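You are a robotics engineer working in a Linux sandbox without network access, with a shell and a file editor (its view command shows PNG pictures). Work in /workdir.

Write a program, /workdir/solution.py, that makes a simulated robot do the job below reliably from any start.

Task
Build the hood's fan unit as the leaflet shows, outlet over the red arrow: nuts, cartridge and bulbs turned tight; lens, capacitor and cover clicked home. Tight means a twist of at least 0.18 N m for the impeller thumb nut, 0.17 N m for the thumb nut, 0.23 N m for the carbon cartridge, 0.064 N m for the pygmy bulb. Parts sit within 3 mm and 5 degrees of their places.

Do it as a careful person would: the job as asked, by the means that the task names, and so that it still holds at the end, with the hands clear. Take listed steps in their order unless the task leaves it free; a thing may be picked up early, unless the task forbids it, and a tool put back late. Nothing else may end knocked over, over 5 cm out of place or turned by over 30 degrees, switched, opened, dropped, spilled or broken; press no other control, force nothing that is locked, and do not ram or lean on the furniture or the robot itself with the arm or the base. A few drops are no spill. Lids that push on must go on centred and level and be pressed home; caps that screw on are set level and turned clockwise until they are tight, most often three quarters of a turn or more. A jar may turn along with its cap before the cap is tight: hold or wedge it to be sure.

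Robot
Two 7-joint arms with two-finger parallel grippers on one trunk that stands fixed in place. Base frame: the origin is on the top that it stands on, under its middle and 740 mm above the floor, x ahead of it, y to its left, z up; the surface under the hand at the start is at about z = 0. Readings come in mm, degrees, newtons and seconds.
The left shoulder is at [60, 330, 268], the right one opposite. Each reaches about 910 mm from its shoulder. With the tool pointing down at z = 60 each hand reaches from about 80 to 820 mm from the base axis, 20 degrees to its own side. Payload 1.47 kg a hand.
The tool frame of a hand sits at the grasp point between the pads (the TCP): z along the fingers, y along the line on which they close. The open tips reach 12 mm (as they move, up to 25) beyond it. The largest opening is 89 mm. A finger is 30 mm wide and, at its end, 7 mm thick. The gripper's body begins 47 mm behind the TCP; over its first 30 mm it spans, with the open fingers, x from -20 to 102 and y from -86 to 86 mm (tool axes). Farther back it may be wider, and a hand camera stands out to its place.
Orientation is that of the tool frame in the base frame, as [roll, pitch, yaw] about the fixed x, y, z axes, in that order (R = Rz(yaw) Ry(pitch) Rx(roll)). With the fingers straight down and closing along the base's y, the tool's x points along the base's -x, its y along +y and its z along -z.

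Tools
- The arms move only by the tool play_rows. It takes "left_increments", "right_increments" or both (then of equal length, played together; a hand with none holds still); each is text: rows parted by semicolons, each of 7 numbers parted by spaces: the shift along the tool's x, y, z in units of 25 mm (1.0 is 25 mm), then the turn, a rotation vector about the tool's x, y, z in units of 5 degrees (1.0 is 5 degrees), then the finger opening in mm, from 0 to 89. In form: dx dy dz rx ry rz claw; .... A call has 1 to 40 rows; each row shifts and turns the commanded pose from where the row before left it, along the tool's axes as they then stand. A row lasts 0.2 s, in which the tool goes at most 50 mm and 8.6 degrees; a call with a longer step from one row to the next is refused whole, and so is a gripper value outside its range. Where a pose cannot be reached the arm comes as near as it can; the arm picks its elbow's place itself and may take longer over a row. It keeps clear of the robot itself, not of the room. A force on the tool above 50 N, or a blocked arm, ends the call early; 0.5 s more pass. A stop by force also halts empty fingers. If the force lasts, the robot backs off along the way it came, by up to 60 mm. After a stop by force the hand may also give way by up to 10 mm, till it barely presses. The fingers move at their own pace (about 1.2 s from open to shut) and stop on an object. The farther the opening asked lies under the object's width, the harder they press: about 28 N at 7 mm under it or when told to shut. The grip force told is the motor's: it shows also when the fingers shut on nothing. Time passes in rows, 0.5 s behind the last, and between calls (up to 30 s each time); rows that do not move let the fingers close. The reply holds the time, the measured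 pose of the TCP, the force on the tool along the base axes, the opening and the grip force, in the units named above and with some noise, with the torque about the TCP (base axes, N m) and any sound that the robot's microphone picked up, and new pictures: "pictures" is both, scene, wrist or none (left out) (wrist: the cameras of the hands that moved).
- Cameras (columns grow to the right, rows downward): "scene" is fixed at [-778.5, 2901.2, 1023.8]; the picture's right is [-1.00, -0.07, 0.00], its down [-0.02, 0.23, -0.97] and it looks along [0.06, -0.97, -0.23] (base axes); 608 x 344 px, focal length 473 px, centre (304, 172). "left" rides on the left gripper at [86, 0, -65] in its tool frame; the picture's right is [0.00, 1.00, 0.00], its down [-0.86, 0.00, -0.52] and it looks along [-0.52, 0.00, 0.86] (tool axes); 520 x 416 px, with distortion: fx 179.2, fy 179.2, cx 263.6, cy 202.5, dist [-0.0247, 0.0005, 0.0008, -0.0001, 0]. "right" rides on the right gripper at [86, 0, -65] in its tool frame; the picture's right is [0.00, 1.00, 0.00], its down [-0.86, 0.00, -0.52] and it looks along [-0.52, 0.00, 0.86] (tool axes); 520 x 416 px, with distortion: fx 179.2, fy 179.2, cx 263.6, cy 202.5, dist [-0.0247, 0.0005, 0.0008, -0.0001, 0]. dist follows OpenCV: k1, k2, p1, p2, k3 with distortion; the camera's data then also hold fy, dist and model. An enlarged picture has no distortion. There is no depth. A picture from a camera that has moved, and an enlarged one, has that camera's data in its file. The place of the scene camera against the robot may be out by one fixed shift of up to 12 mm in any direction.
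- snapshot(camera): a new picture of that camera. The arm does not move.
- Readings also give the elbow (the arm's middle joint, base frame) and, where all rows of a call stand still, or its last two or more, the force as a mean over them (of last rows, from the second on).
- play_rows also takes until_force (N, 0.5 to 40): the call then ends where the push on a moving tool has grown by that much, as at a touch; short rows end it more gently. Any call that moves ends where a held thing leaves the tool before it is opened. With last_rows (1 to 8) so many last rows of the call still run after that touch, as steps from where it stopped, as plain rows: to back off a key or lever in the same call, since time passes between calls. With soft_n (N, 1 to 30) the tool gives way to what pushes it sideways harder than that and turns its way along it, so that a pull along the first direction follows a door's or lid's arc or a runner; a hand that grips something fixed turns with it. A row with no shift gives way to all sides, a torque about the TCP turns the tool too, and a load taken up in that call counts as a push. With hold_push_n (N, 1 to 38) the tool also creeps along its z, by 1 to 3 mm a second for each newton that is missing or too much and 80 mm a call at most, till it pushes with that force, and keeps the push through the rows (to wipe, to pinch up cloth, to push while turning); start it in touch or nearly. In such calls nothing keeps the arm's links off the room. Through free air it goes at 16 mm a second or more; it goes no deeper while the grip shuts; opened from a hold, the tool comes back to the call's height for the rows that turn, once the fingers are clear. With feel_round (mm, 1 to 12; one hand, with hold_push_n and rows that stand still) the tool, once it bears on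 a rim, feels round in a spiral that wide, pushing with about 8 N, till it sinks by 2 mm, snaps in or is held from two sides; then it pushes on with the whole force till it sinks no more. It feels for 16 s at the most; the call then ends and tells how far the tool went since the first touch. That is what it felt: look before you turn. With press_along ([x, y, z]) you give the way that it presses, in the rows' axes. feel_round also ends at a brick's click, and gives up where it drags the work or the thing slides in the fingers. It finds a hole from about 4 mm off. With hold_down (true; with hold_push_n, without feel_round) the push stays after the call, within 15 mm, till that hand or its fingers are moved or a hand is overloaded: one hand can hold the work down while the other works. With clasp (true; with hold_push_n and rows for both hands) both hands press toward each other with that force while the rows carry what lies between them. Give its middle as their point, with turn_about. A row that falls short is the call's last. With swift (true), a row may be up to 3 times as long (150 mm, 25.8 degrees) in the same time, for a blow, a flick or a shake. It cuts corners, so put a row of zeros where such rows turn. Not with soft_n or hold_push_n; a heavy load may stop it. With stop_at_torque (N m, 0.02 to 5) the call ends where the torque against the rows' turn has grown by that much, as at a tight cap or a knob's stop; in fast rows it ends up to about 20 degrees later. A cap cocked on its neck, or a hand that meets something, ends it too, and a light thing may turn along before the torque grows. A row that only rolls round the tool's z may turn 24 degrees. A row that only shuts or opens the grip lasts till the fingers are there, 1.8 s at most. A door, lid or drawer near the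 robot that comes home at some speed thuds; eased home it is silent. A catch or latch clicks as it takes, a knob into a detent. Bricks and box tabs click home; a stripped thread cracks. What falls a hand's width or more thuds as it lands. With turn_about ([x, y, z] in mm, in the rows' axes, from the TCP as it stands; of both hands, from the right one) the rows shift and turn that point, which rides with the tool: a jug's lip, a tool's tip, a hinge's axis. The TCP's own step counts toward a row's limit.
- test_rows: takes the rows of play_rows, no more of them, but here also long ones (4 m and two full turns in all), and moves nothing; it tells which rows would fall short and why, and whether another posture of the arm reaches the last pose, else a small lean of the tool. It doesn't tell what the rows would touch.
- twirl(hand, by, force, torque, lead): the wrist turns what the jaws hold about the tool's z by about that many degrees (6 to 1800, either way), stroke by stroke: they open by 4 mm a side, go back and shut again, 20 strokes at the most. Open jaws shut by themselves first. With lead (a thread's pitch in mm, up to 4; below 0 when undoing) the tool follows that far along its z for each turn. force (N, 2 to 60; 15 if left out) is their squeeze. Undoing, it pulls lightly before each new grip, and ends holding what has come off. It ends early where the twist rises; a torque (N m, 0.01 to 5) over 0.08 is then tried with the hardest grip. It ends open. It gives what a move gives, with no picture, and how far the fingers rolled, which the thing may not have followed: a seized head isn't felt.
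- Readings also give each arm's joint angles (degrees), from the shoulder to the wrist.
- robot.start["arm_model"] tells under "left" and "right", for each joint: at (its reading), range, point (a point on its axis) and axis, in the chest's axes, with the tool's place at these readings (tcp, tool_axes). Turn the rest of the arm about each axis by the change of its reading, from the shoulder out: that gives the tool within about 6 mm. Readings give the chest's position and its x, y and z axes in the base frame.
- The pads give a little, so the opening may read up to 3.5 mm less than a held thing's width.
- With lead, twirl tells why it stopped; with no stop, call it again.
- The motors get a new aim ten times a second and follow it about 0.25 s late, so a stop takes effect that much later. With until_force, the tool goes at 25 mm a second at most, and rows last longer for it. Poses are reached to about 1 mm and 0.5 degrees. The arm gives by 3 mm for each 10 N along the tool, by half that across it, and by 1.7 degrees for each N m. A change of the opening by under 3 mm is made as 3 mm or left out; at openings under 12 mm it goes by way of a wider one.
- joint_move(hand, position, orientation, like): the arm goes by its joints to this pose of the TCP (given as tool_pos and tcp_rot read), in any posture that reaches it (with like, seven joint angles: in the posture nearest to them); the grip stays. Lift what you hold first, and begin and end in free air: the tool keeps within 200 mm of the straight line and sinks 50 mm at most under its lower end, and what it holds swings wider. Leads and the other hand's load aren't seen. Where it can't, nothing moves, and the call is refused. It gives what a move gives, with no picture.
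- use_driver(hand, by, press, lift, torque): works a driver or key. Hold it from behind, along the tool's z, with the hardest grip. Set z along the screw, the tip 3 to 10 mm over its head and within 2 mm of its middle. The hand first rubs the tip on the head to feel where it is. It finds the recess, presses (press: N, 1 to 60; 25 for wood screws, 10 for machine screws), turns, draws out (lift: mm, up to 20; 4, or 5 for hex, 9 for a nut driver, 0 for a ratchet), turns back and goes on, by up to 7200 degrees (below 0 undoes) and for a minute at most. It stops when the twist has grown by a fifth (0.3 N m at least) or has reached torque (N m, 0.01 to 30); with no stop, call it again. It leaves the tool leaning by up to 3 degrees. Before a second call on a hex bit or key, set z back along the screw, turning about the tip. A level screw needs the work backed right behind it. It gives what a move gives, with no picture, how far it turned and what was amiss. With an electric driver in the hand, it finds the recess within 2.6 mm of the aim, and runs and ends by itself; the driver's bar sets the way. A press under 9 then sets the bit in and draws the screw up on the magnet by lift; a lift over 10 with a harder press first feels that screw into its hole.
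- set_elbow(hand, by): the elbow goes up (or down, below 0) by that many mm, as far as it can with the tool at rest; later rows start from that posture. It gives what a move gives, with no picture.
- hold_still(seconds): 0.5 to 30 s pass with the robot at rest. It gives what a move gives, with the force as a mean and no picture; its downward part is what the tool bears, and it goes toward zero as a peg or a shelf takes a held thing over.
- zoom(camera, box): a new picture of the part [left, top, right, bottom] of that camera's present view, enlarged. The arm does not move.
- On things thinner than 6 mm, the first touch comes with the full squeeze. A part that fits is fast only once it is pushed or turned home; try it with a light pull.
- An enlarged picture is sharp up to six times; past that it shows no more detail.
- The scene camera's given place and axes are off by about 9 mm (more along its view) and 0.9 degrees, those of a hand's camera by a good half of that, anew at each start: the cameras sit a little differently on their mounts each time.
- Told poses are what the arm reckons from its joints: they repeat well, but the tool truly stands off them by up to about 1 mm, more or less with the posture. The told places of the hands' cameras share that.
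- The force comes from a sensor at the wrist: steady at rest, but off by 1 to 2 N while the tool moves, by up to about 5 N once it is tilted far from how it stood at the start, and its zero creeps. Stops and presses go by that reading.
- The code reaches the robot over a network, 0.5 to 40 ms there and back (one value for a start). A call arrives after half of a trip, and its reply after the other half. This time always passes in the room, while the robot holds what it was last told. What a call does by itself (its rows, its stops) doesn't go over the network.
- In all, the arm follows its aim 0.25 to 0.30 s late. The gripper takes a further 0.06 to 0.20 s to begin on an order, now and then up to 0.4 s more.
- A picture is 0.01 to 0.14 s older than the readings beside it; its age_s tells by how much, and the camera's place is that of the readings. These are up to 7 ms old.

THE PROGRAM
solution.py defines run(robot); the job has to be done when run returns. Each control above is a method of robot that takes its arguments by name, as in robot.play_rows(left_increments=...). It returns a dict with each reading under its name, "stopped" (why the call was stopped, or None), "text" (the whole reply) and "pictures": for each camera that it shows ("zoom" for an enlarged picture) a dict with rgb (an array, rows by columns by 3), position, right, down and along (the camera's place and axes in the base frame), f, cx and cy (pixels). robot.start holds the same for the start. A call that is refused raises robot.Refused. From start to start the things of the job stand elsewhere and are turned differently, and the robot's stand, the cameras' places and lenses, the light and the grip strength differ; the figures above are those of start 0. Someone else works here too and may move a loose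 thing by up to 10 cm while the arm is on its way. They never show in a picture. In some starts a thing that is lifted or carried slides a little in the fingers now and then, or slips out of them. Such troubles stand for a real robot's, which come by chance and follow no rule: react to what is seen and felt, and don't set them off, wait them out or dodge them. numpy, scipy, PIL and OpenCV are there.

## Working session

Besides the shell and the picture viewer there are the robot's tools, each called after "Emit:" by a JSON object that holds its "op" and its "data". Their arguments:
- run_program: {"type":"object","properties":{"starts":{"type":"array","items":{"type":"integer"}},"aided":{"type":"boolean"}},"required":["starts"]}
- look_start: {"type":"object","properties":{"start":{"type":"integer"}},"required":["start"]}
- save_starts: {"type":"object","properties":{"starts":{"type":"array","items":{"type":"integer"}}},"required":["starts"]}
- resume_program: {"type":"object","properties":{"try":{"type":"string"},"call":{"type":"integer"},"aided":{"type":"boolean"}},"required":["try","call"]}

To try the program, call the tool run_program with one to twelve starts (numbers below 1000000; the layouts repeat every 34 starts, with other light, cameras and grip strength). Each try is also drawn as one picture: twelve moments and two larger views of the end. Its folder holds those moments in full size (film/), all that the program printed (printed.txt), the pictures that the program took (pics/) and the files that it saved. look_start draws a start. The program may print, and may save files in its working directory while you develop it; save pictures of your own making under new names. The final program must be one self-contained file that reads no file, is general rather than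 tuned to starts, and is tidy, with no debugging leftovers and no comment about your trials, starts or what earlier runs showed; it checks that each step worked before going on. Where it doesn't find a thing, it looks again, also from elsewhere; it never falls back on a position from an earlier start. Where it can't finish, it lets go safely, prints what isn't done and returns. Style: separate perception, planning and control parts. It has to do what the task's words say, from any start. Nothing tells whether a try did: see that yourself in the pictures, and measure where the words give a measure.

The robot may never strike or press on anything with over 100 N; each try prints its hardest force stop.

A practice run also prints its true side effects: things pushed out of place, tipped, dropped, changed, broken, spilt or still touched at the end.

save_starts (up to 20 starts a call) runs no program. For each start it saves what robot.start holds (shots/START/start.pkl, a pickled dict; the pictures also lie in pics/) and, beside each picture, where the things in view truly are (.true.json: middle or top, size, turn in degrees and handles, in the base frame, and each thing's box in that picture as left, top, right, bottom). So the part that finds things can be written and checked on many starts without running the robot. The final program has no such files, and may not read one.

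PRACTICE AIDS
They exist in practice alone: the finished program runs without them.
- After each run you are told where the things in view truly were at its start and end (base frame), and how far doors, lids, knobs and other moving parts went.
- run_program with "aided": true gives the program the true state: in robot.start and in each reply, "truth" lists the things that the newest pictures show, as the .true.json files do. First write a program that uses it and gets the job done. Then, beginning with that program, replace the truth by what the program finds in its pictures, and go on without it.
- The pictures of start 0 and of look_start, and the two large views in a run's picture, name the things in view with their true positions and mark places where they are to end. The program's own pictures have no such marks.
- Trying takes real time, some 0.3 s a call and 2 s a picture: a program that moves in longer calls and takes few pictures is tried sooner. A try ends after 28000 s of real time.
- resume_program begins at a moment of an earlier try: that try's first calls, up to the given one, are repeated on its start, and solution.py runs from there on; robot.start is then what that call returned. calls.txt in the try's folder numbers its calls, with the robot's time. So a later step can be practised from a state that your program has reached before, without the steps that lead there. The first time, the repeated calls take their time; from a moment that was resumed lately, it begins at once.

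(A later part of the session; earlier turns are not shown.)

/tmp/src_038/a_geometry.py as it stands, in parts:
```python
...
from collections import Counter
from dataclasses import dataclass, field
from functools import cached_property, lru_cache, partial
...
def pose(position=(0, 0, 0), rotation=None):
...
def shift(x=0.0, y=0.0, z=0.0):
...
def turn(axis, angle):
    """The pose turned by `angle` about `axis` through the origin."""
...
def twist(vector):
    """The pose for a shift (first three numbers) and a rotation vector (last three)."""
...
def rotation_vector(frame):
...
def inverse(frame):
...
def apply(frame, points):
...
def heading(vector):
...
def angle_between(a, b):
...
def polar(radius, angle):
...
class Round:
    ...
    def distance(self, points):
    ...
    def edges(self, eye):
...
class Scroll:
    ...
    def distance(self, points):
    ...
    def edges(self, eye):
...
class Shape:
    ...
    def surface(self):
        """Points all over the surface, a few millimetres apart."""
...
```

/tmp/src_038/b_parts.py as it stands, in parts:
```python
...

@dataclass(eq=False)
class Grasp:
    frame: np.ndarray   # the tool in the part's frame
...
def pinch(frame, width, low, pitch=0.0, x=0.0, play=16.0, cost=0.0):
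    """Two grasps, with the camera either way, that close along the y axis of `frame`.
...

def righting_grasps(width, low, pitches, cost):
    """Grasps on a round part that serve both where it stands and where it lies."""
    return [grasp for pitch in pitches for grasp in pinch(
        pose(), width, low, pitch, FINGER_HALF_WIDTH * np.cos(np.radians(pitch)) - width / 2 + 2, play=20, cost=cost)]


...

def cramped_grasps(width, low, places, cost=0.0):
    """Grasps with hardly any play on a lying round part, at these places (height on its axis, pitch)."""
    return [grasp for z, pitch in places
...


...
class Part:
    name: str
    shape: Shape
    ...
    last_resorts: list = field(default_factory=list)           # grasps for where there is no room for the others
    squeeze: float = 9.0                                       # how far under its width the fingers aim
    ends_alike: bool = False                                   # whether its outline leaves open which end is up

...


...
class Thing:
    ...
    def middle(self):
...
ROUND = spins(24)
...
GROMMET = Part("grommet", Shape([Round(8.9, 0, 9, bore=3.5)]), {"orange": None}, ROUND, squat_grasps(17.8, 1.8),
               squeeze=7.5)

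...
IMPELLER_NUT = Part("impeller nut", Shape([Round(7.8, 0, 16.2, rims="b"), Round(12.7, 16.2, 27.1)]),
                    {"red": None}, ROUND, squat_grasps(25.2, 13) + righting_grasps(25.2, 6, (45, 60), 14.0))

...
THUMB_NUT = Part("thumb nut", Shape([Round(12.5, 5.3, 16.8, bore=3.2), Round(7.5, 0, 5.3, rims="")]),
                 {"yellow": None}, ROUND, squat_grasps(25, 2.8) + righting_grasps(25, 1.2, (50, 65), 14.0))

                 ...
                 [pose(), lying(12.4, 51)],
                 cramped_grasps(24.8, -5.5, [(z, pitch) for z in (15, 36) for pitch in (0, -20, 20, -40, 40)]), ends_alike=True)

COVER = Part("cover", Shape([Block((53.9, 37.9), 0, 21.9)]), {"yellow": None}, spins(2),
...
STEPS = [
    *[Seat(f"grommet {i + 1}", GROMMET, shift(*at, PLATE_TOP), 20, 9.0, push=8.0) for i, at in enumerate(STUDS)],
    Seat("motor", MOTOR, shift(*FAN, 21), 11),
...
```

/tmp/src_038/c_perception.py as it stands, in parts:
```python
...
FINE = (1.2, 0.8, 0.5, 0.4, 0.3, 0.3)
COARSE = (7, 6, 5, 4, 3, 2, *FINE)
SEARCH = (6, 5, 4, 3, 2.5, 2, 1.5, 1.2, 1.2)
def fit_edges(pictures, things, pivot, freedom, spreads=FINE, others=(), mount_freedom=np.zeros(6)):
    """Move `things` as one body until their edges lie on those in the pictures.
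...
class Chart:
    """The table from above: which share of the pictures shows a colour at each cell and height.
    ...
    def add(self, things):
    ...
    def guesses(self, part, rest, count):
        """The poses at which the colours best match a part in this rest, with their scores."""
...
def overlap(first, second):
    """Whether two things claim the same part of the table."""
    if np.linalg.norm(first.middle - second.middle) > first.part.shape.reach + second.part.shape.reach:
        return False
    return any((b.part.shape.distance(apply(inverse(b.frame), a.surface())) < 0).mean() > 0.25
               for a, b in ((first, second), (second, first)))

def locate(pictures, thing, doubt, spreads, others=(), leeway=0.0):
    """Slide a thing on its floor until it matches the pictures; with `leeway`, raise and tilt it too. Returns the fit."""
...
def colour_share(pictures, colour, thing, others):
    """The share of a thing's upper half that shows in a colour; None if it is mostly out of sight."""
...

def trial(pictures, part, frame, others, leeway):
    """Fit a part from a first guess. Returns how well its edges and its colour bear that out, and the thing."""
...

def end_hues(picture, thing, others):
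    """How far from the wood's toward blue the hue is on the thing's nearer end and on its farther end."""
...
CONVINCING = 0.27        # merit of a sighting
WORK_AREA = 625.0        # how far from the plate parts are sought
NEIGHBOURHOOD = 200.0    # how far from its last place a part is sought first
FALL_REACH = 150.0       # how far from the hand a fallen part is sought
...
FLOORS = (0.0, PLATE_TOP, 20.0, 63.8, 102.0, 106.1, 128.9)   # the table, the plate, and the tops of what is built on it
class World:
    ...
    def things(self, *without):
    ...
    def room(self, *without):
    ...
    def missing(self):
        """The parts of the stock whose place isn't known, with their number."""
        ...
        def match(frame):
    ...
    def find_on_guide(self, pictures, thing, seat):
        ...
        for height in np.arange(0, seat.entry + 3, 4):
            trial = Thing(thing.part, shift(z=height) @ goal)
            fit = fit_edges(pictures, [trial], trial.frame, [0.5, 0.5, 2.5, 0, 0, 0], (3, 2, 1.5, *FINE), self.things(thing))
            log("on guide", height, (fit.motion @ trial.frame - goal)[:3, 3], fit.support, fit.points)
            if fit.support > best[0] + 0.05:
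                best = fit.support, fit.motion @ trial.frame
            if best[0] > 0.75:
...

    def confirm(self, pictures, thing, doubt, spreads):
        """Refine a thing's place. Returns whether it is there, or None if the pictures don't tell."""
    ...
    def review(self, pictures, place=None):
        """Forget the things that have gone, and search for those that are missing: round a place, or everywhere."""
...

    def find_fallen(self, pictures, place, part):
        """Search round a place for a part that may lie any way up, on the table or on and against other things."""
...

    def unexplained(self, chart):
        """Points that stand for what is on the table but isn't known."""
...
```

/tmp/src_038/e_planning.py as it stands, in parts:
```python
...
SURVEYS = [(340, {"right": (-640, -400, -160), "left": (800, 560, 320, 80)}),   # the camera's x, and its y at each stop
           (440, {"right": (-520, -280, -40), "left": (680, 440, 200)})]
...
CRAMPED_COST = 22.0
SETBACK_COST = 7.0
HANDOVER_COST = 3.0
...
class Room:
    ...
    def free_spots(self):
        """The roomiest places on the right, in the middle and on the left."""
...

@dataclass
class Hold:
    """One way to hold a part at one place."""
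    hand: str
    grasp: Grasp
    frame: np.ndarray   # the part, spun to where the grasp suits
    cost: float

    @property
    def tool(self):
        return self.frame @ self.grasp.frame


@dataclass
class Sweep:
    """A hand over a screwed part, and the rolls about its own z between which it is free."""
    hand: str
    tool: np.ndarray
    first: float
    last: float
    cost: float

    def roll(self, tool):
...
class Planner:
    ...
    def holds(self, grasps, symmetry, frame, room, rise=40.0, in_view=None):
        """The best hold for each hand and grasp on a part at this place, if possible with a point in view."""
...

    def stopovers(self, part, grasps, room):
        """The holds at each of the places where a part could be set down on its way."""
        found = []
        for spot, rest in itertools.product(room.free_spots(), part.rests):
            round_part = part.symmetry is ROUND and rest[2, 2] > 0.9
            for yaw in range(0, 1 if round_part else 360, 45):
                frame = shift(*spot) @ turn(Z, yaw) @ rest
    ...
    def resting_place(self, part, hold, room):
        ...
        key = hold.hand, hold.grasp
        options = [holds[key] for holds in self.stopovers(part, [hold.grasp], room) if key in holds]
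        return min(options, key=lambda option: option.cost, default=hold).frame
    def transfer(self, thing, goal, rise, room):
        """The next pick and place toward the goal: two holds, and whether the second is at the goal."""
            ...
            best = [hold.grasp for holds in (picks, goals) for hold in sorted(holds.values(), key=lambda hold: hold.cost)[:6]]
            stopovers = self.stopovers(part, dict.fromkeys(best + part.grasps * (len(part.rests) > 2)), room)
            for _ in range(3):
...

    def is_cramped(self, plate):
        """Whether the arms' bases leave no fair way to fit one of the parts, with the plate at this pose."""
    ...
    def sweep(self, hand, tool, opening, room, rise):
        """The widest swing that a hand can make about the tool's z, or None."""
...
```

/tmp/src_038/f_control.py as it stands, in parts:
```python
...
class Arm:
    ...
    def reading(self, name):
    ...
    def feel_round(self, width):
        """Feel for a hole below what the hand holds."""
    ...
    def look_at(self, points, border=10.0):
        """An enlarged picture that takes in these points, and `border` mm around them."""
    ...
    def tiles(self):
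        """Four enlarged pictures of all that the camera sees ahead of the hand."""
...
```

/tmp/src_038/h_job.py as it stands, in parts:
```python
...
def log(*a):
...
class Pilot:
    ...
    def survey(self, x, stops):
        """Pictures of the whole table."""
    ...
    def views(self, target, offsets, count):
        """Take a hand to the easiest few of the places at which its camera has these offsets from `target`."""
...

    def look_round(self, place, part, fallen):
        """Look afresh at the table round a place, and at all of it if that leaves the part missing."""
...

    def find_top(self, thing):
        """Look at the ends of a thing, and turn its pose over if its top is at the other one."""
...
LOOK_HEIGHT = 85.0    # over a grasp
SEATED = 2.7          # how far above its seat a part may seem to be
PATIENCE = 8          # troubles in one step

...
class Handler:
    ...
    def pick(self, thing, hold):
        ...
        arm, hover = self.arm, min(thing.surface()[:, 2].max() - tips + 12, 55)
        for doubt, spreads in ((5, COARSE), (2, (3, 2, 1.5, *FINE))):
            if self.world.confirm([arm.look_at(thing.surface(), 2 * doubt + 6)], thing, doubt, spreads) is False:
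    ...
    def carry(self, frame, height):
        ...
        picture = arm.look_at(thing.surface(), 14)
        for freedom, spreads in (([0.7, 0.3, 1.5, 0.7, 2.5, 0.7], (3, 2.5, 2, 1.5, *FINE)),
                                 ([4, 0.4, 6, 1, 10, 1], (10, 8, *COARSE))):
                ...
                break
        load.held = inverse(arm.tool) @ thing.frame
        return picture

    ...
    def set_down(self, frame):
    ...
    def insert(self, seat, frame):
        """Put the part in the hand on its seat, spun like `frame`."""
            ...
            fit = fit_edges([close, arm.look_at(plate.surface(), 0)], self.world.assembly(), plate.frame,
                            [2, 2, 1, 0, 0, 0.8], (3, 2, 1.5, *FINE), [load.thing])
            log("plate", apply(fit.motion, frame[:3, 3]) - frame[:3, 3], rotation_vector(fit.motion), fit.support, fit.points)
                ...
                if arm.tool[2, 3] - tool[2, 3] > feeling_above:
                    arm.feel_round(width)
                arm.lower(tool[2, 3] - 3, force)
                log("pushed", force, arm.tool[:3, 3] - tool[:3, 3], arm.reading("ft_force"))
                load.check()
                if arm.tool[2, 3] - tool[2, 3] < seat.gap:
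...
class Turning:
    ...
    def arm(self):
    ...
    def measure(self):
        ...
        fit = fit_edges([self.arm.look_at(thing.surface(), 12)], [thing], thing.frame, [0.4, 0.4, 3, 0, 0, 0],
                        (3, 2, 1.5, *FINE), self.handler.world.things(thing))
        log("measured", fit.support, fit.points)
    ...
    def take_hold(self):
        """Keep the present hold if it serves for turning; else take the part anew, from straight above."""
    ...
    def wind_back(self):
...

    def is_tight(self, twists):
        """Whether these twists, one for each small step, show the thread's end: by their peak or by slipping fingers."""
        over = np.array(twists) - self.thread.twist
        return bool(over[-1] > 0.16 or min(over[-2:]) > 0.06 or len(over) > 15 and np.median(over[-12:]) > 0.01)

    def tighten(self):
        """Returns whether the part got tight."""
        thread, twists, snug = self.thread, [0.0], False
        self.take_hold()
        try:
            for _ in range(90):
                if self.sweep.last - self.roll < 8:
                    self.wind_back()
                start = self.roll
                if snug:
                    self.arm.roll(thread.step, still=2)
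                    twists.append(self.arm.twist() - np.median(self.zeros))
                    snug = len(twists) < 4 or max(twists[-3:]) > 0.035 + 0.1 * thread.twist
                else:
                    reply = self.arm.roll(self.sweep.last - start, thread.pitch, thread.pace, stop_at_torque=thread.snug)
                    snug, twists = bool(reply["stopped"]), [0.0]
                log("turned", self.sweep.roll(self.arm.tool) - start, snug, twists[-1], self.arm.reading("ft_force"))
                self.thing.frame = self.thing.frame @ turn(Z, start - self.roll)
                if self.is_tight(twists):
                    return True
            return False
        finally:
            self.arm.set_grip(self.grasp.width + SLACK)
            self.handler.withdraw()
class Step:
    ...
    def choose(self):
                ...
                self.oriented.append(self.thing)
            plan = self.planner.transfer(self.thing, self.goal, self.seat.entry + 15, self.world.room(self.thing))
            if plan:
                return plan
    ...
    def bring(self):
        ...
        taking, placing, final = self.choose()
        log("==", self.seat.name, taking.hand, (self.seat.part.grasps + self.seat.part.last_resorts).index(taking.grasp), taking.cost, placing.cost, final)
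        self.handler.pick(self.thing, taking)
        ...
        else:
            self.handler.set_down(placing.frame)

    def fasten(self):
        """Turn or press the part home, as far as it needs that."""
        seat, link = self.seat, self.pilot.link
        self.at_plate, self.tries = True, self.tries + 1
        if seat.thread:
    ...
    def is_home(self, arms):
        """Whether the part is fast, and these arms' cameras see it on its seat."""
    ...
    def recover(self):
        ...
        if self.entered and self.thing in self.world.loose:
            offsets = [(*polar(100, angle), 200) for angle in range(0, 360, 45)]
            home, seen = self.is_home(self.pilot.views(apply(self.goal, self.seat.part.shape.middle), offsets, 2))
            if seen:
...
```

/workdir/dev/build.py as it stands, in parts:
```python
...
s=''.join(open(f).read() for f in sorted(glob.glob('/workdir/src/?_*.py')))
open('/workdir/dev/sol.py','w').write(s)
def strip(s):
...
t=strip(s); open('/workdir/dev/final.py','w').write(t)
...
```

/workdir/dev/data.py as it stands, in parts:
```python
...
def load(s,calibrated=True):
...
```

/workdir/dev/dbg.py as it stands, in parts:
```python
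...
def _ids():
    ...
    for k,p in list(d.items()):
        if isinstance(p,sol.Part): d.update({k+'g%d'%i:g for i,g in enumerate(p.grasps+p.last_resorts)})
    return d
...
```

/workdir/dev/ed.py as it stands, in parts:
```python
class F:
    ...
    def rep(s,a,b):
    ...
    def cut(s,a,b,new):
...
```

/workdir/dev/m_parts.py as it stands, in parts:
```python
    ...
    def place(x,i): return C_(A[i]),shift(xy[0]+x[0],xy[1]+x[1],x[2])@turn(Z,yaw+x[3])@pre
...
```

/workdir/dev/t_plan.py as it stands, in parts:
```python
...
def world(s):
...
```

```bash
cd /workdir; for d in runs/03[5-7]_start*; do echo $d; grep -hE "DROPPED|TRUTH|SKIPPED" $d/printed.txt | sed -E 's/^\[[0-9]+ [0-9]+\] //' | cut -c1-150 | awk '/DROPPED/{printf "\n%s %s %s: ",$2,$3,($3 ~ /^\[/?"":"")} /TRUTH/{ if(!s){sub(/hand.*/,""); printf "%s",$0}; s=1} /DROPPED/{s=0} /SKIPPED/{printf " SKIPPED"}'; echo; done
```

```text
runs/035_start134

runs/036_start125

runs/037_start4

grommet 1 : TRUTH [([490.0, 30.0, 5.0], -176.0, 0, [0.0, 9.0])] 
grommet 2 : TRUTH [([415.0, -79.0, 17.0], 161.0, 0, [12.0, 21.0])]  SKIPPED SKIPPED
motor [209.3 : TRUTH [([169.0, 124.0, 51.0], 154.0, 28, [7.0, 94.0])]  SKIPPED SKIPPED
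impeller nut : TRUTH [([302.0, 187.0, 14.0], 113.0, 180, [0.0, 28.0])]  SKIPPED
housing [501.2 : TRUTH [([538.0, 163.0, 45.0], 39.0, 0, [0.0, 90.0])] 
guard [375.8 : TRUTH [([332.0, -170.0, 88.0], 133.0, 59, [7.0, 169.0])]  SKIPPED
thumb nut : TRUTH [([324.0, 54.0, 13.0], -156.0, 90, [-4.0, 29.0])] 
thumb nut :  SKIPPED
cartridge [378.6 : TRUTH [([498.0, -136.0, 21.0], -54.0, 178, [-2.0, 43.0])]  SKIPPED
bulb 1 : TRUTH [([528.0, 49.0, 33.0], -88.0, 0, [4.0, 61.0])]  SKIPPED SKIPPED
capacitor [ : TRUTH [([71.0, -115.0, 13.0], -131.0, 90, [-3.0, 28.0])] 
lens [ : TRUTH [([439.0, -308.0, 35.0], -58.0, 78, [0.0, 71.0])] 
runs/037_start6

grommet 1 : TRUTH [([259.0, -183.0, 17.0], -99.0, 0, [12.0, 21.0])] 
grommet 2 : TRUTH [([168.0, 121.0, 5.0], -56.0, 0, [0.0, 9.0])]  SKIPPED
motor [372.4 : TRUTH [([302.0, -16.0, 48.0], -76.0, 11, [10.0, 86.0])] 
impeller [337.5 : TRUTH [([316.0, 30.0, 38.0], 88.0, 9, [12.0, 65.0])]  SKIPPED
impeller nut : TRUTH [([413.0, 163.0, 14.0], -5.0, 180, [0.0, 28.0])]  SKIPPED
housing [450.4 : TRUTH [([468.0, 61.0, 60.0], 5.0, 9, [-1.0, 120.0])] 
guard [373.1 : TRUTH [([356.0, -119.0, 125.0], -88.0, 9, [94.0, 156.0])]  SKIPPED SKIPPED
cartridge [ : TRUTH [([435.0, -269.0, 43.0], -114.0, 25, [-10.0, 96.0])]  SKIPPED
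bulb 1 : TRUTH [([566.0, -11.0, 13.0], -14.0, 90, [-5.0, 31.0])]  SKIPPED
bulb 2 : TRUTH [([387.0, -381.0, 13.0], -175.0, 85, [-6.0, 31.0])]  SKIPPED
cover [268.6 : TRUTH [([342.0, -82.0, 87.0], -86.0, 54, [62.0, 112.0])]  SKIPPED
capacitor [165.1 : TRUTH [([183.0, -234.0, 13.0], -172.0, 90, [-1.0, 26.0])] 
lens [ : TRUTH [([197.0, -397.0, 38.0], -77.0, 180, [0.0, 76.0])]  SKIPPED
runs/037_start8

grommet 1 : TRUTH [([248.0, 89.0, 5.0], -14.0, 0, [0.0, 9.0])] 
grommet 2 : TRUTH [([363.0, -74.0, 17.0], -145.0, 0, [12.0, 21.0])]  SKIPPED SKIPPED
motor [327.2 : TRUTH [([372.0, 67.0, 30.0], -105.0, 0, [0.0, 60.0])]  SKIPPED
impeller [346.6 : TRUTH [([426.0, 67.0, 25.0], -134.0, 8, [-2.0, 53.0])]  SKIPPED
impeller nut : TRUTH [([368.0, 115.0, 12.0], -69.0, 73, [-10.0, 33.0])]  SKIPPED
housing [357.4 : TRUTH [([408.0, 68.0, 53.0], -107.0, 4, [0.0, 105.0])]  SKIPPED
guard [327.4 : TRUTH [([410.0, -118.0, 61.0], -57.0, 4, [41.0, 81.0])]  SKIPPED
thumb nut : TRUTH [([556.0, -65.0, 12.0], -92.0, 90, [-3.0, 27.0])]  SKIPPED
cartridge [334. : TRUTH [([429.0, -196.0, 42.0], -50.0, 24, [-8.0, 93.0])]  SKIPPED
bulb 1 : TRUTH [([334.0, -225.0, 33.0], -166.0, 90, [16.0, 50.0])] 
bulb 2 : TRUTH [([457.0, -228.0, 13.0], 5.0, 90, [-4.0, 30.0])] 
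cover [261. : TRUTH [([537.0, -49.0, 33.0], 178.0, 5, [20.0, 47.0])]  SKIPPED
capacitor [ : TRUTH [([315.0, -58.0, 116.0], 144.0, 78, [94.0, 137.0])]  SKIPPED
lens [ : TRUTH [([433.0, -356.0, 25.0], -82.0, 90, [0.0, 50.0])] 
runs/037_start9

grommet 1 : TRUTH [([202.0, -25.0, 5.0], 84.0, 0, [0.0, 9.0])] 
grommet 2 : TRUTH [([88.0, -34.0, 5.0], -100.0, 0, [0.0, 9.0])]  SKIPPED
motor [349.2 : TRUTH [([314.0, 23.0, 42.0], -164.0, 0, [12.0, 72.0])] 
impeller [307.3 : TRUTH [([257.0, 98.0, 18.0], -87.0, 0, [0.0, 36.0])]  SKIPPED
impeller nut : TRUTH [([299.0, 34.0, 25.0], 156.0, 94, [9.0, 41.0])]  SKIPPED
housing [410.7 : TRUTH [([441.0, 46.0, 54.0], -77.0, 4, [-1.0, 109.0])] 
guard [369.2 : TRUTH [([243.0, -199.0, 32.0], 79.0, 8, [5.0, 58.0])] 
thumb nut : TRUTH [([233.0, -90.0, 21.0], -106.0, 0, [12.0, 29.0])] 
thumb nut : TRUTH [([360.0, -172.0, 21.0], 92.0, 180, [12.0, 29.0])]  SKIPPED
cartridge [384.8 : TRUTH [([470.0, -241.0, 32.0], -106.0, 167, [-3.0, 68.0])]  SKIPPED
bulb 1 : TRUTH [([300.0, -140.0, 25.0], 120.0, 90, [11.0, 39.0])]  SKIPPED
cover [327.8 : TRUTH [([370.0, -85.0, 125.0], -164.0, 31, [106.0, 144.0])]  SKIPPED SKIPPED
lens [ : TRUTH [([138.0, -198.0, 25.0], 166.0, 90, [0.0, 50.0])] 
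```

```bash
cd /workdir; grep -l "slipped out" runs/0[23]*_start*/printed.txt | while read f; do echo "$f: $(grep -h 'slipped out' $f | tr '\n' ';' | cut -c1-200)"; done; ls runs | tail -60 | tr '\n' ' '
```

```text
runs/031_start71/printed.txt: grommet 2: the grommet slipped out;
runs/038_start159/printed.txt: capacitor: the capacitor slipped out;
runs/038_start168/printed.txt: grommet 2: the grommet slipped out;
026_start46 026_start47 026_start48 026_start49 026_start50 026_start51 026_start52 026_start53 026_start54 026_start55 026_start56 027_start57 027_start58 027_start59 027_start60 027_start61 027_start62 027_start63 027_start64 027_start65 027_start66 027_start67 028_start2 028_start3 028_start5 028_start7 029_start7 030_start8 031_start100 031_start68 031_start69 031_start71 031_start73 031_start75 031_start78 031_start91 032_start100 033_start75 034_start102 034_start113 034_start119 034_start125 034_start126 034_start131 034_start133 034_start134 035_start134 036_start125 037_start4 037_start6 037_start8 037_start9 038_start140 038_start142 038_start144 038_start145 038_start148 038_start149 038_start159 038_start168 
```

```bash
cd /workdir; for d in runs/03[1348]_start*; do echo "$d: $(grep -vE '^\[' $d/printed.txt | grep -v '^ ' | tr '\n' ';' | cut -c1-420)"; done
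```

```text
runs/031_start100: cover: the right arm found no way down;cover: the right arm found no way down;cover: the right arm found no way down;cover: the right arm found no way down;cover: the right arm found no way;cover: the right arm found no way down;cover: the right arm found no way;cover: the right arm found no way down;Giving up: the cover couldn't be fitted;Not done: cover, capacitor, lens;
runs/031_start68: grommet 1: the grommet isn't on its seat;grommet 1: the grommet isn't where it was;grommet 1: the grommet isn't on its seat;grommet 1: the grommet isn't where it was;grommet 1: the grommet isn't where it was;grommet 1: the grommet isn't where it was;grommet 1: the grommet isn't where it was;grommet 1: the grommet isn't where it was;Giving up: the grommet 1 couldn't be fitted;Not done: grommet 1, grommet 2, grommet 3,
runs/031_start69: grommet 2: the grommet isn't on its seat;grommet 2: the grommet isn't on its seat;grommet 2: the grommet isn't where it was;grommet 2: the grommet isn't where it was;grommet 2: the grommet isn't where it was;grommet 2: the grommet isn't where it was;grommet 2: the grommet isn't where it was;grommet 2: the grommet isn't home;Giving up: the grommet 2 couldn't be fitted;Not done: grommet 2, grommet 3, motor, impeller, i
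runs/031_start71: grommet 2: the grommet isn't on its seat;grommet 2: the grommet isn't on its seat;grommet 2: the grommet slipped out;grommet 3: the grommet wasn't found;grommet 3: the grommet wasn't found;grommet 3: the grommet wasn't found;grommet 3: the grommet wasn't found;grommet 3: the grommet wasn't found;grommet 3: the grommet wasn't found;grommet 3: the grommet wasn't found;grommet 3: the grommet wasn't found;Giving up: the 
runs/031_start73: cartridge: the cartridge isn't on its thread;cartridge: the cartridge wasn't found;cartridge: the cartridge wasn't found;cartridge: the cartridge wasn't found;cartridge: the cartridge wasn't found;cartridge: the cartridge wasn't found;cartridge: the cartridge wasn't found;cartridge: the cartridge wasn't found;Giving up: the cartridge couldn't be fitted;Not done: cartridge, bulb 1, bulb 2, cover, capacitor, lens;
runs/031_start75: grommet 3: the fingers were stopped above the grommet;The fan unit is built.;
runs/031_start78: grommet 2: the right arm found no way down;impeller nut: the left arm did not get through: out of reach;bulb 1: the fingers were stopped above the bulb;bulb 2: the bulb isn't where it was;The fan unit is built.;
runs/031_start91: grommet 2: the grommet isn't where it was;cover: the left arm found no way down;cover: the left arm found no way down;cover: the left arm found no way down;cover: the right arm found no way down;cover: the left arm found no way down;cover: the left arm found no way down;cover: the left arm found no way down;cover: the left arm found no way down;Giving up: the cover couldn't be fitted;Not done: cover, capacitor, lens;
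runs/033_start75: Traceback (most recent call last):;sol.Trouble: the fingers were stopped above the grommet;
runs/034_start102: motor: the motor isn't where it was;guard: the right arm did not get through: stopped in row 12 (right hand): the held thing left the tool; the commanded pose is now the measured one;guard: the guard isn't where it was;guard: the guard isn't where it was;guard: the fingers were stopped above the guard;guard: the fingers were stopped above the guard;guard: the fingers were stopped above the guard;guard: the fingers we
runs/034_start113: The fan unit is built.;
runs/034_start119: bulb 1: the left arm found no way down;The fan unit is built.;
runs/034_start125: grommet 2: the left arm did not get through: stopped in row 8 (left hand): the held thing left the tool; the commanded pose is now the measured one;grommet 3: the grommet isn't where it was;grommet 3: the right arm did not get through: out of reach;grommet 3: the right arm did not get through: out of reach;grommet 3: the right arm did not get through: out of reach;grommet 3: the right arm did not get through: out of 
runs/034_start126: impeller nut: the impeller nut isn't where it was;The fan unit is built.;
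runs/034_start131: bulb 1: the bulb isn't home;cover: the cover isn't where it was;cover: the cover isn't where it was;cover: the cover isn't where it was;cover: the cover isn't where it was;cover: the cover isn't where it was;cover: the cover isn't where it was;cover: the cover isn't where it was;cover: the cover isn't where it was;Giving up: the cover couldn't be fitted;Not done: cover, capacitor, lens;
runs/034_start133: The fan unit is built.;
runs/034_start134: impeller: the impeller isn't where it was;impeller nut: the left arm did not get through: stopped in row 25 (left hand): the held thing left the tool; the commanded pose is now the measured one;cover: there is no way to take the cover;cover: there is no way to take the cover;cover: there is no way to take the cover;cover: there is no way to take the cover;cover: there is no way to take the cover;cover: there is no wa
runs/038_start140: thumb nut 2: the thumb nut isn't home;lens: the left arm did not get through: out of reach;lens: the left arm did not get through: out of reach;The fan unit is built.;
runs/038_start142: grommet 1: the grommet doesn't go in;thumb nut 1: the right arm found no way down;thumb nut 1: the left arm found no way down;thumb nut 1: the left arm found no way down;thumb nut 1: the right arm did not get through: out of reach;thumb nut 1: the right arm found no way;The fan unit is built.;
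runs/038_start144: The fan unit is built.;
runs/038_start145: grommet 3: the left arm did not get through: stopped in row 10 (left hand): the held thing left the tool; the commanded pose is now the measured one;grommet 3: the grommet isn't home;grommet 3: there is no way to take the grommet;grommet 3: there is no way to take the grommet;grommet 3: there is no way to take the grommet;grommet 3: there is no way to take the grommet;grommet 3: there is no way to take the grommet;gr
runs/038_start148: capacitor: the left arm found no way down;The fan unit is built.;
runs/038_start149: grommet 1: the grommet isn't where it was;The fan unit is built.;
runs/038_start159: guard: the guard isn't home;thumb nut 2: the thumb nut isn't home;cover: the right arm found no way down;cover: the right arm found no way down;capacitor: the capacitor slipped out;The fan unit is built.;
runs/038_start168: grommet 2: the left arm did not get through: stopped in row 19 (left hand): the held thing left the tool; the commanded pose is now the measured one;grommet 2: the grommet slipped out;grommet 2: the right arm did not get through: out of reach;grommet 2: the right arm did not get through: stopped in row 10 (right hand): the held thing left the tool; the commanded pose is now the measured one;grommet 2: there is no way
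```

```bash
cd /workdir; cat > /tmp/ih.py <<'E'
import glob,re,collections
st=collections.defaultdict(list)
for f in sorted(glob.glob('/workdir/runs/03[48]_start*/printed.txt')):
    L=open(f).read().split('\n'); seat=None
    for i,l in enumerate(L):
        m=re.match(r'\[\d+ \d+\] == (.*?) (left|right)',l)
        if m: seat=re.sub(r' \d','',m[1])
        if 'in hand' in l and 'in hand' not in L[i-1]:
            st[seat].append(float(l.split()[-2]))
            if 'in hand' in L[i+1]:
                nxt=[x for x in L[i+2:i+8] if 'pushed' in x or 'set down' in x][:2]
                print(f.split('/')[3],seat,l,'|',L[i+1].split('in hand')[1],'|',[x.split('] ',1)[1][:36] for x in nxt])
for k,v in st.items(): print(k,sorted(round(x,2) for x in v)[:8],round(sorted(v)[len(v)//2],2))
E
python /tmp/ih.py
```

```text
034_start126 grommet [150 195] in hand [-0.26 -0.05 -1.23] [ 0.18 -0.09  0.01] 0.444 45 |  [-1.33 -0.19 -0.61] [0.56 0.84 0.01] 0.543 46 | ['pushed 3 [ 0.45 -0.26 19.48] [-0.3  ', 'pushed 8 [-1.15 -0.96  8.28] [0.2 0.']
034_start131 grommet [142 212] in hand [-0.42 -0.06  0.24] [0.12 0.   0.01] 0.489 45 |  [-3.11 -0.2   4.36] [ 0.38 -3.47  0.02] 0.733 45 | ['pushed 3 [ 0.62  0.15 15.57] [-0.1 -', 'pushed 8 [ 0.92  0.15 14.57] [-0.1 -']
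038_start142 grommet [107 134] in hand [-0.52  0.07  0.18] [-0.04  0.18 -0.01] 0.49 49 |  [-3.61  0.23  3.01] [-0.45  1.11 -0.01] 0.66 50 | ['pushed 3 [ 0.07  0.26 16.3 ] [ 0.3 -', 'pushed 8 [-0.13  0.06 15.9 ] [ 0.3 -']
038_start142 grommet [139 198] in hand [ 0.23 -0.2   0.51] [0.5  0.32 0.11] 0.5 52 |  [ 0.5  -0.26  0.45] [0.7  0.06 0.16] 0.538 52 | ['set down 0.156']
038_start142 guard [437 691] in hand [0.83 0.19 2.  ] [-0.43 -0.55 -0.18] 0.422 320 |  [0.2  0.28 4.55] [ 0.4   0.38 -0.43] 0.567 319 | ['pushed 3 [-0.4  -0.47 17.21] [ 0.5 -', 'pushed 8 [0.9  0.33 9.11] [ 0.  -0.6']
038_start148 grommet [152 226] in hand [-0.64  0.05 -0.49] [-0.05 -0.29 -0.01] 0.467 45 |  [-4.29 -0.01  2.54] [0.02 1.42 0.  ] 0.733 45 | ['pushed 3 [ 0.2  -0.31 16.49] [-0.1  ', 'pushed 8 [ 0.2  -0.11 16.09] [-0.2 -']
038_start149 impeller [230 325] in hand [ 0.82 -0.29  2.11] [-0.36 -3.76 -0.72] 0.27 293 |  [ 1.02 -1.29  5.49] [ 0.27  0.12 -0.12] 0.786 299 | ['pushed 3 [ 0.2  -0.78 -0.18] [-0.1  ']
038_start168 grommet [210 284] in hand [-0.08  0.04 -0.73] [-0.17 -0.88  0.04] 0.375 48 |  [ 1.12  0.05 -2.12] [-0.22 -1.06  0.06] 0.417 48 | ['pushed 3 [ 0.54  0.07 24.45] [0.  0.', 'pushed 8 [ 1.84 -1.53 23.95] [1.  0.']
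grommet [0.38, 0.44, 0.47, 0.49, 0.49, 0.5, 0.51, 0.52] 0.7
motor [0.66, 0.68, 0.7, 0.72, 0.73, 0.73, 0.74, 0.75] 0.74
impeller [0.27, 0.71, 0.75, 0.76, 0.77, 0.77, 0.78, 0.78] 0.78
impeller nut [0.65, 0.75, 0.77, 0.78, 0.81, 0.84, 0.84, 0.89] 0.84
housing [0.66, 0.81, 0.82, 0.83, 0.84, 0.85, 0.86, 0.86] 0.86
guard [0.42, 0.5, 0.76, 0.8, 0.81, 0.83, 0.85, 0.88] 0.85
thumb nut [0.67, 0.77, 0.88, 0.9, 0.9, 0.91, 0.92, 0.93] 0.96
cartridge [0.6, 0.81, 0.83, 0.83, 0.85, 0.86, 0.87, 0.87] 0.87
bulb [0.63, 0.73, 0.78, 0.81, 0.83, 0.83, 0.84, 0.84] 0.91
cover [0.72, 0.83, 0.88, 0.94, 0.96, 0.97, 0.98, 0.98] 0.98
capacitor [0.58, 0.66, 0.69, 0.76, 0.76, 0.87, 0.87, 0.89] 0.89
lens [0.6, 0.75, 0.77, 0.77, 0.78, 0.78, 0.78, 0.79] 0.79
```

```bash
cd /workdir; cat > /tmp/e1.py <<'E'
import sys; sys.path.insert(0,'/workdir/dev')
from ed import F
with F('src/b_parts.py') as f:
    f.rep('''def righting_grasps(width, low, pitches, cost):''','''def edge_grasps(width, low):
    """Grasps on an upright round part that stands close to something: with little play, by the fingers' edges."""
    return [grasp for pitch, x in ((0, 0), (0, 10), (20, 7)) for grasp in pinch(pose(), width, low, pitch, x, 6.5, x / 5)]


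def righting_grasps(width, low, pitches, cost=0.0):''')
    f.rep('''def cramped_grasps(''','''def upended(height, grasps):
    """The same grasps for a part of this height that stands on its head."""
    return [replace(grasp, frame=shift(z=height) @ turn(X, 180) @ grasp.frame) for grasp in grasps]


def cramped_grasps(''')
    f.cut('''    squeeze: float = 9.0 ''','''@dataclass(eq=False)
class Thing''','''    turnovers: list = field(default_factory=list)              # grasps for where it has fallen the wrong way up
    turned_to: float = 90.0                                    # the tilt at which it is let go from those
    tilts: tuple = (25, 50, 90, 180)                           # at which it may lie after a fall
    squeeze: float = 9.0                                       # how far under its width the fingers aim
    ends_alike: bool = False                                   # whether its outline leaves open which end is up

    def tilted(self, angle):
        """Its pose on the table, tilted about its y axis."""
        frame = turn(Y, angle) @ pose(-self.shape.middle)
        return shift(z=-apply(frame, self.shape.surface)[:, 2].min()) @ frame

    @cached_property
    def spills(self):
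        """How it may lie after a fall: at rest, leaning on something, on its side or on its head."""
        return self.rests + [self.tilted(angle) for angle in self.tilts]


''')
    f.rep('''               squeeze=7.5)''','''               last_resorts=edge_grasps(17.8, 1.8), turnovers=righting_grasps(17.8, 1.0, (90, 70)), turned_to=35,
               tilts=(25, 50, 90), squeeze=7.5)''')
    f.rep('''righting_grasps(25.2, 6, (45, 60), 14.0))''','''righting_grasps(25.2, 6, (45, 60), 14.0),
                    last_resorts=edge_grasps(25.2, 13), turnovers=upended(27.1, righting_grasps(25.2, 1.8, (35, 45, 55))),
                    tilts=(25, 50, 73, 90, 180))''')
    f.rep('''righting_grasps(25, 1.2, (50, 65), 14.0))''','''righting_grasps(25, 1.2, (50, 65), 14.0),
                 last_resorts=edge_grasps(25, 2.8), turnovers=upended(16.8, righting_grasps(25, 1.8, (35, 45, 55))))''')
    f.rep('''for pitch in (0, -20, 20, -40, 40)]), ends_alike=True)''','''for pitch in (0, -20, 20, -40, 40)]),
                 upended(51, righting_grasps(24.8, 20, (45, 60))), ends_alike=True)''')
    f.rep("20, 9.0, push=8.0)","20, 13.5, push=8.0)")
with F('src/a_geometry.py') as f:
    f.rep("import dataclass, field","import dataclass, field, replace")
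with F('src/c_perception.py') as f:
    f.rep('''    """Whether two things claim the same part of the table."""
    if np.linalg.norm(first.middle - second.middle) > first.part.shape.reach + second.part.shape.reach:
        return False
''','''    """Whether two things claim the same space, even with the first raised off whatever it lies on."""
    if np.linalg.norm(first.middle - second.middle) > first.part.shape.reach + second.part.shape.reach:
        return False
    first = Thing(first.part, shift(z=2) @ first.frame)
''')
    f.rep('''def locate(pictures''','''def clearance(thing, others):
    """How far a thing keeps from the table and from other things; below zero if it is sunk into one."""
    points = thing.surface()
    near = [other for other in others
            if math.dist(other.middle, thing.middle) < other.part.shape.reach + thing.part.shape.reach]
    return min([points[:, 2].min(), *(other.part.shape.distance(apply(inverse(other.frame), points)).min() for other in near)])


def locate(pictures''')
    f.cut('''def trial(pictures''','''def end_hues''','''@dataclass
class Trial:
    """A part fitted to pictures from a first guess."""
    thing: Thing
    leeway: float
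    merit: float   # how well its edges, its colour and its footing bear that out


def trial(pictures, part, frame, others, leeway):
    thing = Thing(part, frame)
    fit = locate(pictures, thing, 5, (7, *SEARCH, 0.8), others, leeway)
    colour = colour_share(pictures, next(iter(part.colours)), thing, others) or 0.0
    doubt = 0.012 * leeway + 0.04 * max(abs(clearance(thing, others)) - 1.5, 0) + any(overlap(thing, other) for other in others)
    return Trial(thing, leeway, fit.support * fit.points / (fit.points + 20) * min(colour / 0.6, 1) - doubt)


def best_first(trials):
    return sorted(trials, key=lambda entry: -entry.merit)


''')
    f.cut('''    def find_fallen(self''','''    def unexplained''','''    def leads(self, pictures, part, place, reach):
        """Where round a place a fallen part may lie, any way up and on anything: for each likely spot, its trials."""
        others, trials, leads = self.things(), [], []
        for floor in FLOORS:
            chart = Chart(pictures, self.table, place[:2] + [[-reach], [reach]], floor)
            chart.add(others)
            for rest in range(len(part.spills)):
                frames = [frame for _, frame in chart.guesses(part, rest, 5) if clearance(Thing(part, frame), others) < 12]
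                trials += [trial(pictures, part, frame, others, leeway) for frame in frames[:2] for leeway in (0, 5)]
        trials = best_first(trials)
        while trials and trials[0].merit > CONVINCING:
            near = [math.dist(entry.thing.middle, trials[0].thing.middle) < 10 + part.shape.reach / 2 for entry in trials]
            leads.append(list(itertools.compress(trials, near)))
            trials = list(itertools.compress(trials, np.logical_not(near)))
        log("leads", [(round(float(l[0].merit), 2), l[0].thing.middle.round().tolist(), round(float(angle_between(l[0].thing.frame[:3, 2], Z))), len(l)) for l in leads[:6]])
        return leads

    def examine(self, pictures, lead):
        """The trial of a lead that comes out best in closer pictures."""
        part, others = lead[0].thing.part, self.things()
        trials = best_first(trial(pictures, part, entry.thing.frame, others, entry.leeway) for entry in lead[:24])
        if part.symmetry is not ROUND and trials[0].thing.frame[2, 2] < 0.999:
            spun = [trials[0].thing.frame @ turn(Z, angle) for angle in np.arange(0, 360 / len(part.symmetry), 15)]
            trials = best_first(trial(pictures, part, frame, others, 3) for frame in spun)
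        log("examined", len(pictures), [(round(float(t.merit), 2), t.thing.middle.round().tolist(), round(float(angle_between(t.thing.frame[:3, 2], Z))), t.leeway) for t in trials[:5]])
        return trials[0]

''')
    f.rep('''            trial = Thing(thing.part, shift(z=height) @ goal)
            fit = fit_edges(pictures, [trial], trial.frame, [0.5, 0.5, 2.5, 0, 0, 0], (3, 2, 1.5, *FINE), self.things(thing))
            log("on guide", height, (fit.motion @ trial.frame - goal)[:3, 3], fit.support, fit.points)
            if fit.support > best[0] + 0.05:
                best = fit.support, fit.motion @ trial.frame''','''            frame = shift(z=height) @ goal
            fit = fit_edges(pictures, [Thing(thing.part, frame)], frame, [0.5, 0.5, 2.5, 0, 0, 0], CLOSE, self.things(thing))
            log("on guide", height, (fit.motion @ frame - goal)[:3, 3], fit.support, fit.points)
            if fit.support > best[0] + 0.05:
                best = fit.support, fit.motion @ frame''')
    f.rep('''COARSE = (7,''','''CLOSE = (3, 2, 1.5, *FINE)
COARSE = (7,''')
    f.rep('''    def confirm(self, pictures''','''    def find_in_hand(self, picture, thing, tool):
        """Measure how a part sits between the fingers: as it was taken or, if that fits much better, slid and turned."""
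        def match(frame, pivot, freedom, spreads, handicap=0.0):
            fit = fit_edges([picture], [Thing(thing.part, frame)], pivot, freedom, spreads, self.things(thing))
            change = inverse(tool) @ fit.motion @ frame @ inverse(thing.frame) @ tool  # log
            log("in hand", change[:3, 3], rotation_vector(change), fit.support, fit.points)
            return fit.support - handicap, fit.motion @ frame

        matches = [match(thing.frame, tool, [0.7, 0.3, 1.5, 0.7, 2.5, 0.7], CLOSE)]
        if matches[0][0] < 0.66:
            plumb = pose(tool[:3, 3]) @ turn(Z, heading(tool[:2, 1]) - 90)
            freedom = [min(thing.part.shape.reach / 22, 4), 0.4, 6, 1, 10, 3]
            for spin in (0,) if thing.part.symmetry is ROUND else (0, -6, 6):
                matches.append(match(thing.frame @ turn(Z, spin), plumb, freedom, (10, 8, *COARSE), 0.1))
        support, frame = max(matches, key=lambda entry: entry[0])
        if support > 0.4:
            thing.frame = frame

    def confirm(self, pictures''')
with F('src/e_planning.py') as f:
    f.rep("SETBACK_COST = 7.0","SETBACK_COST = 12.0")
    f.rep('''    def stopovers(self, part, grasps, room):''','''    def stopovers(self, part, grasps, rests, room):''')
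    f.rep("itertools.product(room.free_spots(), part.rests)","itertools.product(room.free_spots(), rests)")
    f.rep("rest[2, 2] > 0.9\n            for yaw","rest[2, 2] > 0.99\n            for yaw")
    f.rep("self.stopovers(part, [hold.grasp], room)","self.stopovers(part, [hold.grasp], part.rests, room)")
    f.rep("part.grasps * (len(part.rests) > 2)), room)","part.grasps * (len(part.rests) > 2)), part.rests, room)")
    f.rep('''    def is_cramped(self''','''    def turnover(self, thing, room):
        """A pick and place, given like a transfer, after which a part that is the wrong way up settles another way."""
        part = thing.part
        picks = self.holds(part.turnovers, part.symmetry, thing.frame, room, in_view=thing.middle)
        for lift in (0, 3, 6) if picks else ():
            stopovers = self.stopovers(part, part.turnovers, [shift(z=lift) @ part.tilted(part.turned_to)], room)
            options = [(picks[key], hold, False) for holds in stopovers for key, hold in holds.items() if key in picks]
            if options:
                return min(options, key=lambda option: option[0].cost + option[1].cost)
        return None

    def is_cramped(self''')
with F('src/h_job.py') as f:
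    f.cut('''    def look_round(self''','''    def find_top(self''','''    def close_views(self, target, count):
        return self.views(target, [(*polar(100, angle), 200) for angle in range(0, 360, 45)], count)

    def seek(self, pictures, part, place, reach):
        """Search pictures for a part that has fallen, and look closely at what may be it."""
        best = None
        for lead in self.world.leads(pictures, part, place, reach)[:3]:
            guess = lead[0].thing
            close = [arm.look_at(guess.surface(), 30) for arm in self.close_views(guess.middle, 3)]
            best = best_first(filter(None, (best, self.world.examine(close or pictures, lead))))[0]
            if best.merit > CERTAIN:
                break
        if best and best.merit > LIKELY:
            self.world.loose.append(best.thing)

    def look_round(self, place, part, fallen):
        """Look afresh at the table round a place, and at all of it if that leaves the part missing."""
        offsets = [(*polar(110, angle), 370) for angle in range(0, 360, 72)]
        pictures = [picture for arm in self.views(place * [1, 1, 0], offsets, 3) for picture in arm.tiles()]
        if fallen:
            self.seek(pictures, part, place, FALL_REACH)
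        self.world.review(pictures, place)
        for x, stops in SURVEYS:
            if part in self.world.missing():
                pictures = self.survey(x, stops)
                if fallen:
                    self.seek(pictures, part, self.world.plate.middle, WORK_AREA)
                self.world.review(pictures)

''')
    f.rep("PATIENCE = 8  ","PATIENCE = 12 ")
    f.cut('''        for freedom, spreads in (([0.7, 0.3''','''        load.held = inverse(arm.tool) @ thing.frame
        return picture''','''        self.world.find_in_hand(picture, thing, arm.tool)
''')
    f.rep("(2, (3, 2, 1.5, *FINE))","(2, CLOSE)")
    f.rep("[2, 2, 1, 0, 0, 0.8], (3, 2, 1.5, *FINE),","[2, 2, 1, 0, 0, 0.8], CLOSE,")
    f.rep("(3, 2, 1.5, *FINE), self.handler","CLOSE, self.handler")
    f.rep('''                    arm.feel_round(width)
''','''                    arm.feel_round(width)
                    if math.dist(arm.tool[:2, 3], tool[:2, 3]) > ASTRAY:
                        break
''')
    f.rep('''SEATED = 2.7 ''','''ASTRAY = 6.0          # how far beside its guide a part has missed it
SEATED = 2.7 ''')
    f.cut('''    def is_tight(self''','''        finally:''','''    def is_tight(self, twists):
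        """Whether these twists, one for each small step, show the thread's end: by their peak or by slipping fingers."""
        second, highest = np.sort([0.0, 0.0, *twists])[-2:] - self.thread.twist
        return bool(highest > 0.16 or second > (0.06 if len(twists) < 16 else 0.025))

    def tighten(self):
        """Returns whether the part got tight."""
        thread, twists, snug_from = self.thread, [], None
        self.take_hold()
        try:
            for _ in range(90):
                if self.sweep.last - self.roll < 8:
                    self.wind_back()
                start = self.roll
                if snug_from is None:
                    reply = self.arm.roll(self.sweep.last - start, thread.pitch, thread.pace, stop_at_torque=thread.snug)
                    snug_from = len(twists) if reply["stopped"] else None
                else:
                    self.arm.roll(thread.step, still=2)
                    twists.append(self.arm.twist() - np.median(self.zeros))
                    if len(twists) >= snug_from + 3 and max(twists[-3:]) < 0.035 + 0.1 * thread.twist:
                        snug_from = None
                log("turned", self.sweep.roll(self.arm.tool) - start, snug_from is not None, (twists or [0.0])[-1], self.arm.reading("ft_force"))
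                self.thing.frame = self.thing.frame @ turn(Z, start - self.roll)
                if self.is_tight(twists):
                    return True
            return False
''')
    f.rep('''            plan = self.planner.transfer(self.thing, self.goal, self.seat.entry + 15, self.world.room(self.thing))
''','''            room = self.world.room(self.thing)
            plan = (self.planner.transfer(self.thing, self.goal, self.seat.entry + 15, room)
                    or self.planner.turnover(self.thing, room))
''')
    f.rep("(self.seat.part.grasps + self.seat.part.last_resorts).index","(self.seat.part.grasps + self.seat.part.last_resorts + self.seat.part.turnovers).index")
    f.rep('''            self.handler.set_down(placing.frame)

''','''            self.handler.set_down(placing.frame)
            if taking.grasp in self.seat.part.turnovers:
                self.world.loose.remove(self.thing)
                self.pilot.look_round(self.thing.middle, self.seat.part, fallen=True)

''')
    f.rep('''            offsets = [(*polar(100, angle), 200) for angle in range(0, 360, 45)]
            home, seen = self.is_home(self.pilot.views(apply(self.goal, self.seat.part.shape.middle), offsets, 2))''','''            home, seen = self.is_home(self.pilot.close_views(apply(self.goal, self.seat.part.shape.middle), 2))''')
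with F('src/c_perception.py') as f:
    f.rep('''WORK_AREA = 625.0 ''','''LIKELY, CERTAIN = 0.4, 0.6   # merits of a trial in close pictures
WORK_AREA = 625.0 ''')
with F('dev/dbg.py') as f:
    f.rep("p.grasps+p.last_resorts)","p.grasps+p.last_resorts+p.turnovers)")
E
python /tmp/e1.py && python dev/build.py && timeout 60 python dev/undef.py; cat dev/t_plan.py | head -40
```

```text
unused local edges rims
unused local edges kinds
unused local hand_shape slab
unused local hand_shape finger
unused local hand_shape linkage
unused local hand_shape side
unused local pinch tool
unused local fit_edges gradient
unused local review missing
unused local free_spots score
unused local resting_place key
unused local plate_shift after
unused local lookouts eye
unused local clear_above aside
unused local route height
unused local tiles step
unused local carrying_height track
unused local withdraw away
unused local is_home guide
unused globals ['run']
unused methods []
unread attrs []
unread fields []
unknown attrs []
long lines [788, 899, 929, 951, 1462, 1530]
import time,pickle,sys,sol
from devtruth import *
np.set_printoptions(precision=0,suppress=True,linewidth=180)
PARTS={p.name:p for p in vars(sol).values() if isinstance(p,Part)}
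def world(s):
    st=pickle.load(open(f'../shots/{s}/start.pkl','rb'))
    P=Planner({h:Kinematics(st['arm_model'][h],pose(st['chest position'])) for h in HANDS})
    W=World(P.fixtures); W.table,pf,L,W.clutter=pickle.load(open('/tmp/world%d.pkl'%s,'rb')); W.plate=Thing(PLATE,pf); W.loose=[Thing(PARTS[n],f) for n,f in L]
    return P,W
if __name__=='__main__':
  for s in map(int,sys.argv[1:]):
    P,W=world(s); t0=time.time(); line=[]
    for h in HANDS:
        sw=P.calibration_sweep(h,W.plate,World.room(W,*W.loose))
        if not sw or sw.last-sw.first<230: line.append('CAL %s %s'%(h,sw and (sw.first,sw.last)))
    for seat in STEPS:
        goal=W.plate.frame@seat.frame; out=[]
        th=min([t for t in W.loose if t.part is seat.part],key=lambda t:np.linalg.norm(t.middle-goal[:3,3])); worst=0
        for k in range(5):
            r=P.transfer(th,goal,seat.entry+15,W.room(th))
            if not r: out.append('NONE at %s'%th.middle); worst=99; break
            a,b,fin=r; out.append('%s%d %.0f,%.0f'%(a.hand[0],(seat.part.grasps+seat.part.last_resorts).index(a.grasp),a.cost,b.cost)); worst=max(worst,a.cost,b.cost)
            if fin: break
            th.frame=b.frame
        if seat.thread:
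            g=seat.part.grasps[0]; sws=[P.sweep(h,goal@g.frame,g.width+SLACK,W.room(th),40) for h in HANDS]
            wd=max([x.last-x.first for x in sws if x],default=0)
            if wd<(100 if seat.part is BULB else 220): out.append('SWEEP %d'%wd); worst=99
        if seat.clicks or seat.part is GROMMET:
            c=min([h.cost for h in P.holds(pressing(seat.part.shape.high[2]),ROUND,goal,W.room(th)).values()],default=99)
            if c>11: out.append('PRESS %.0f'%c); worst=99
        if worst>11 or len(out)>1: line.append('%s: %s'%(seat.name,' > '.join(out)))
        W.loose.remove(th); W.mounted[seat]=seat.frame
    print(s,'%.0fs'%(time.time()-t0),' | '.join(line),flush=True)
```

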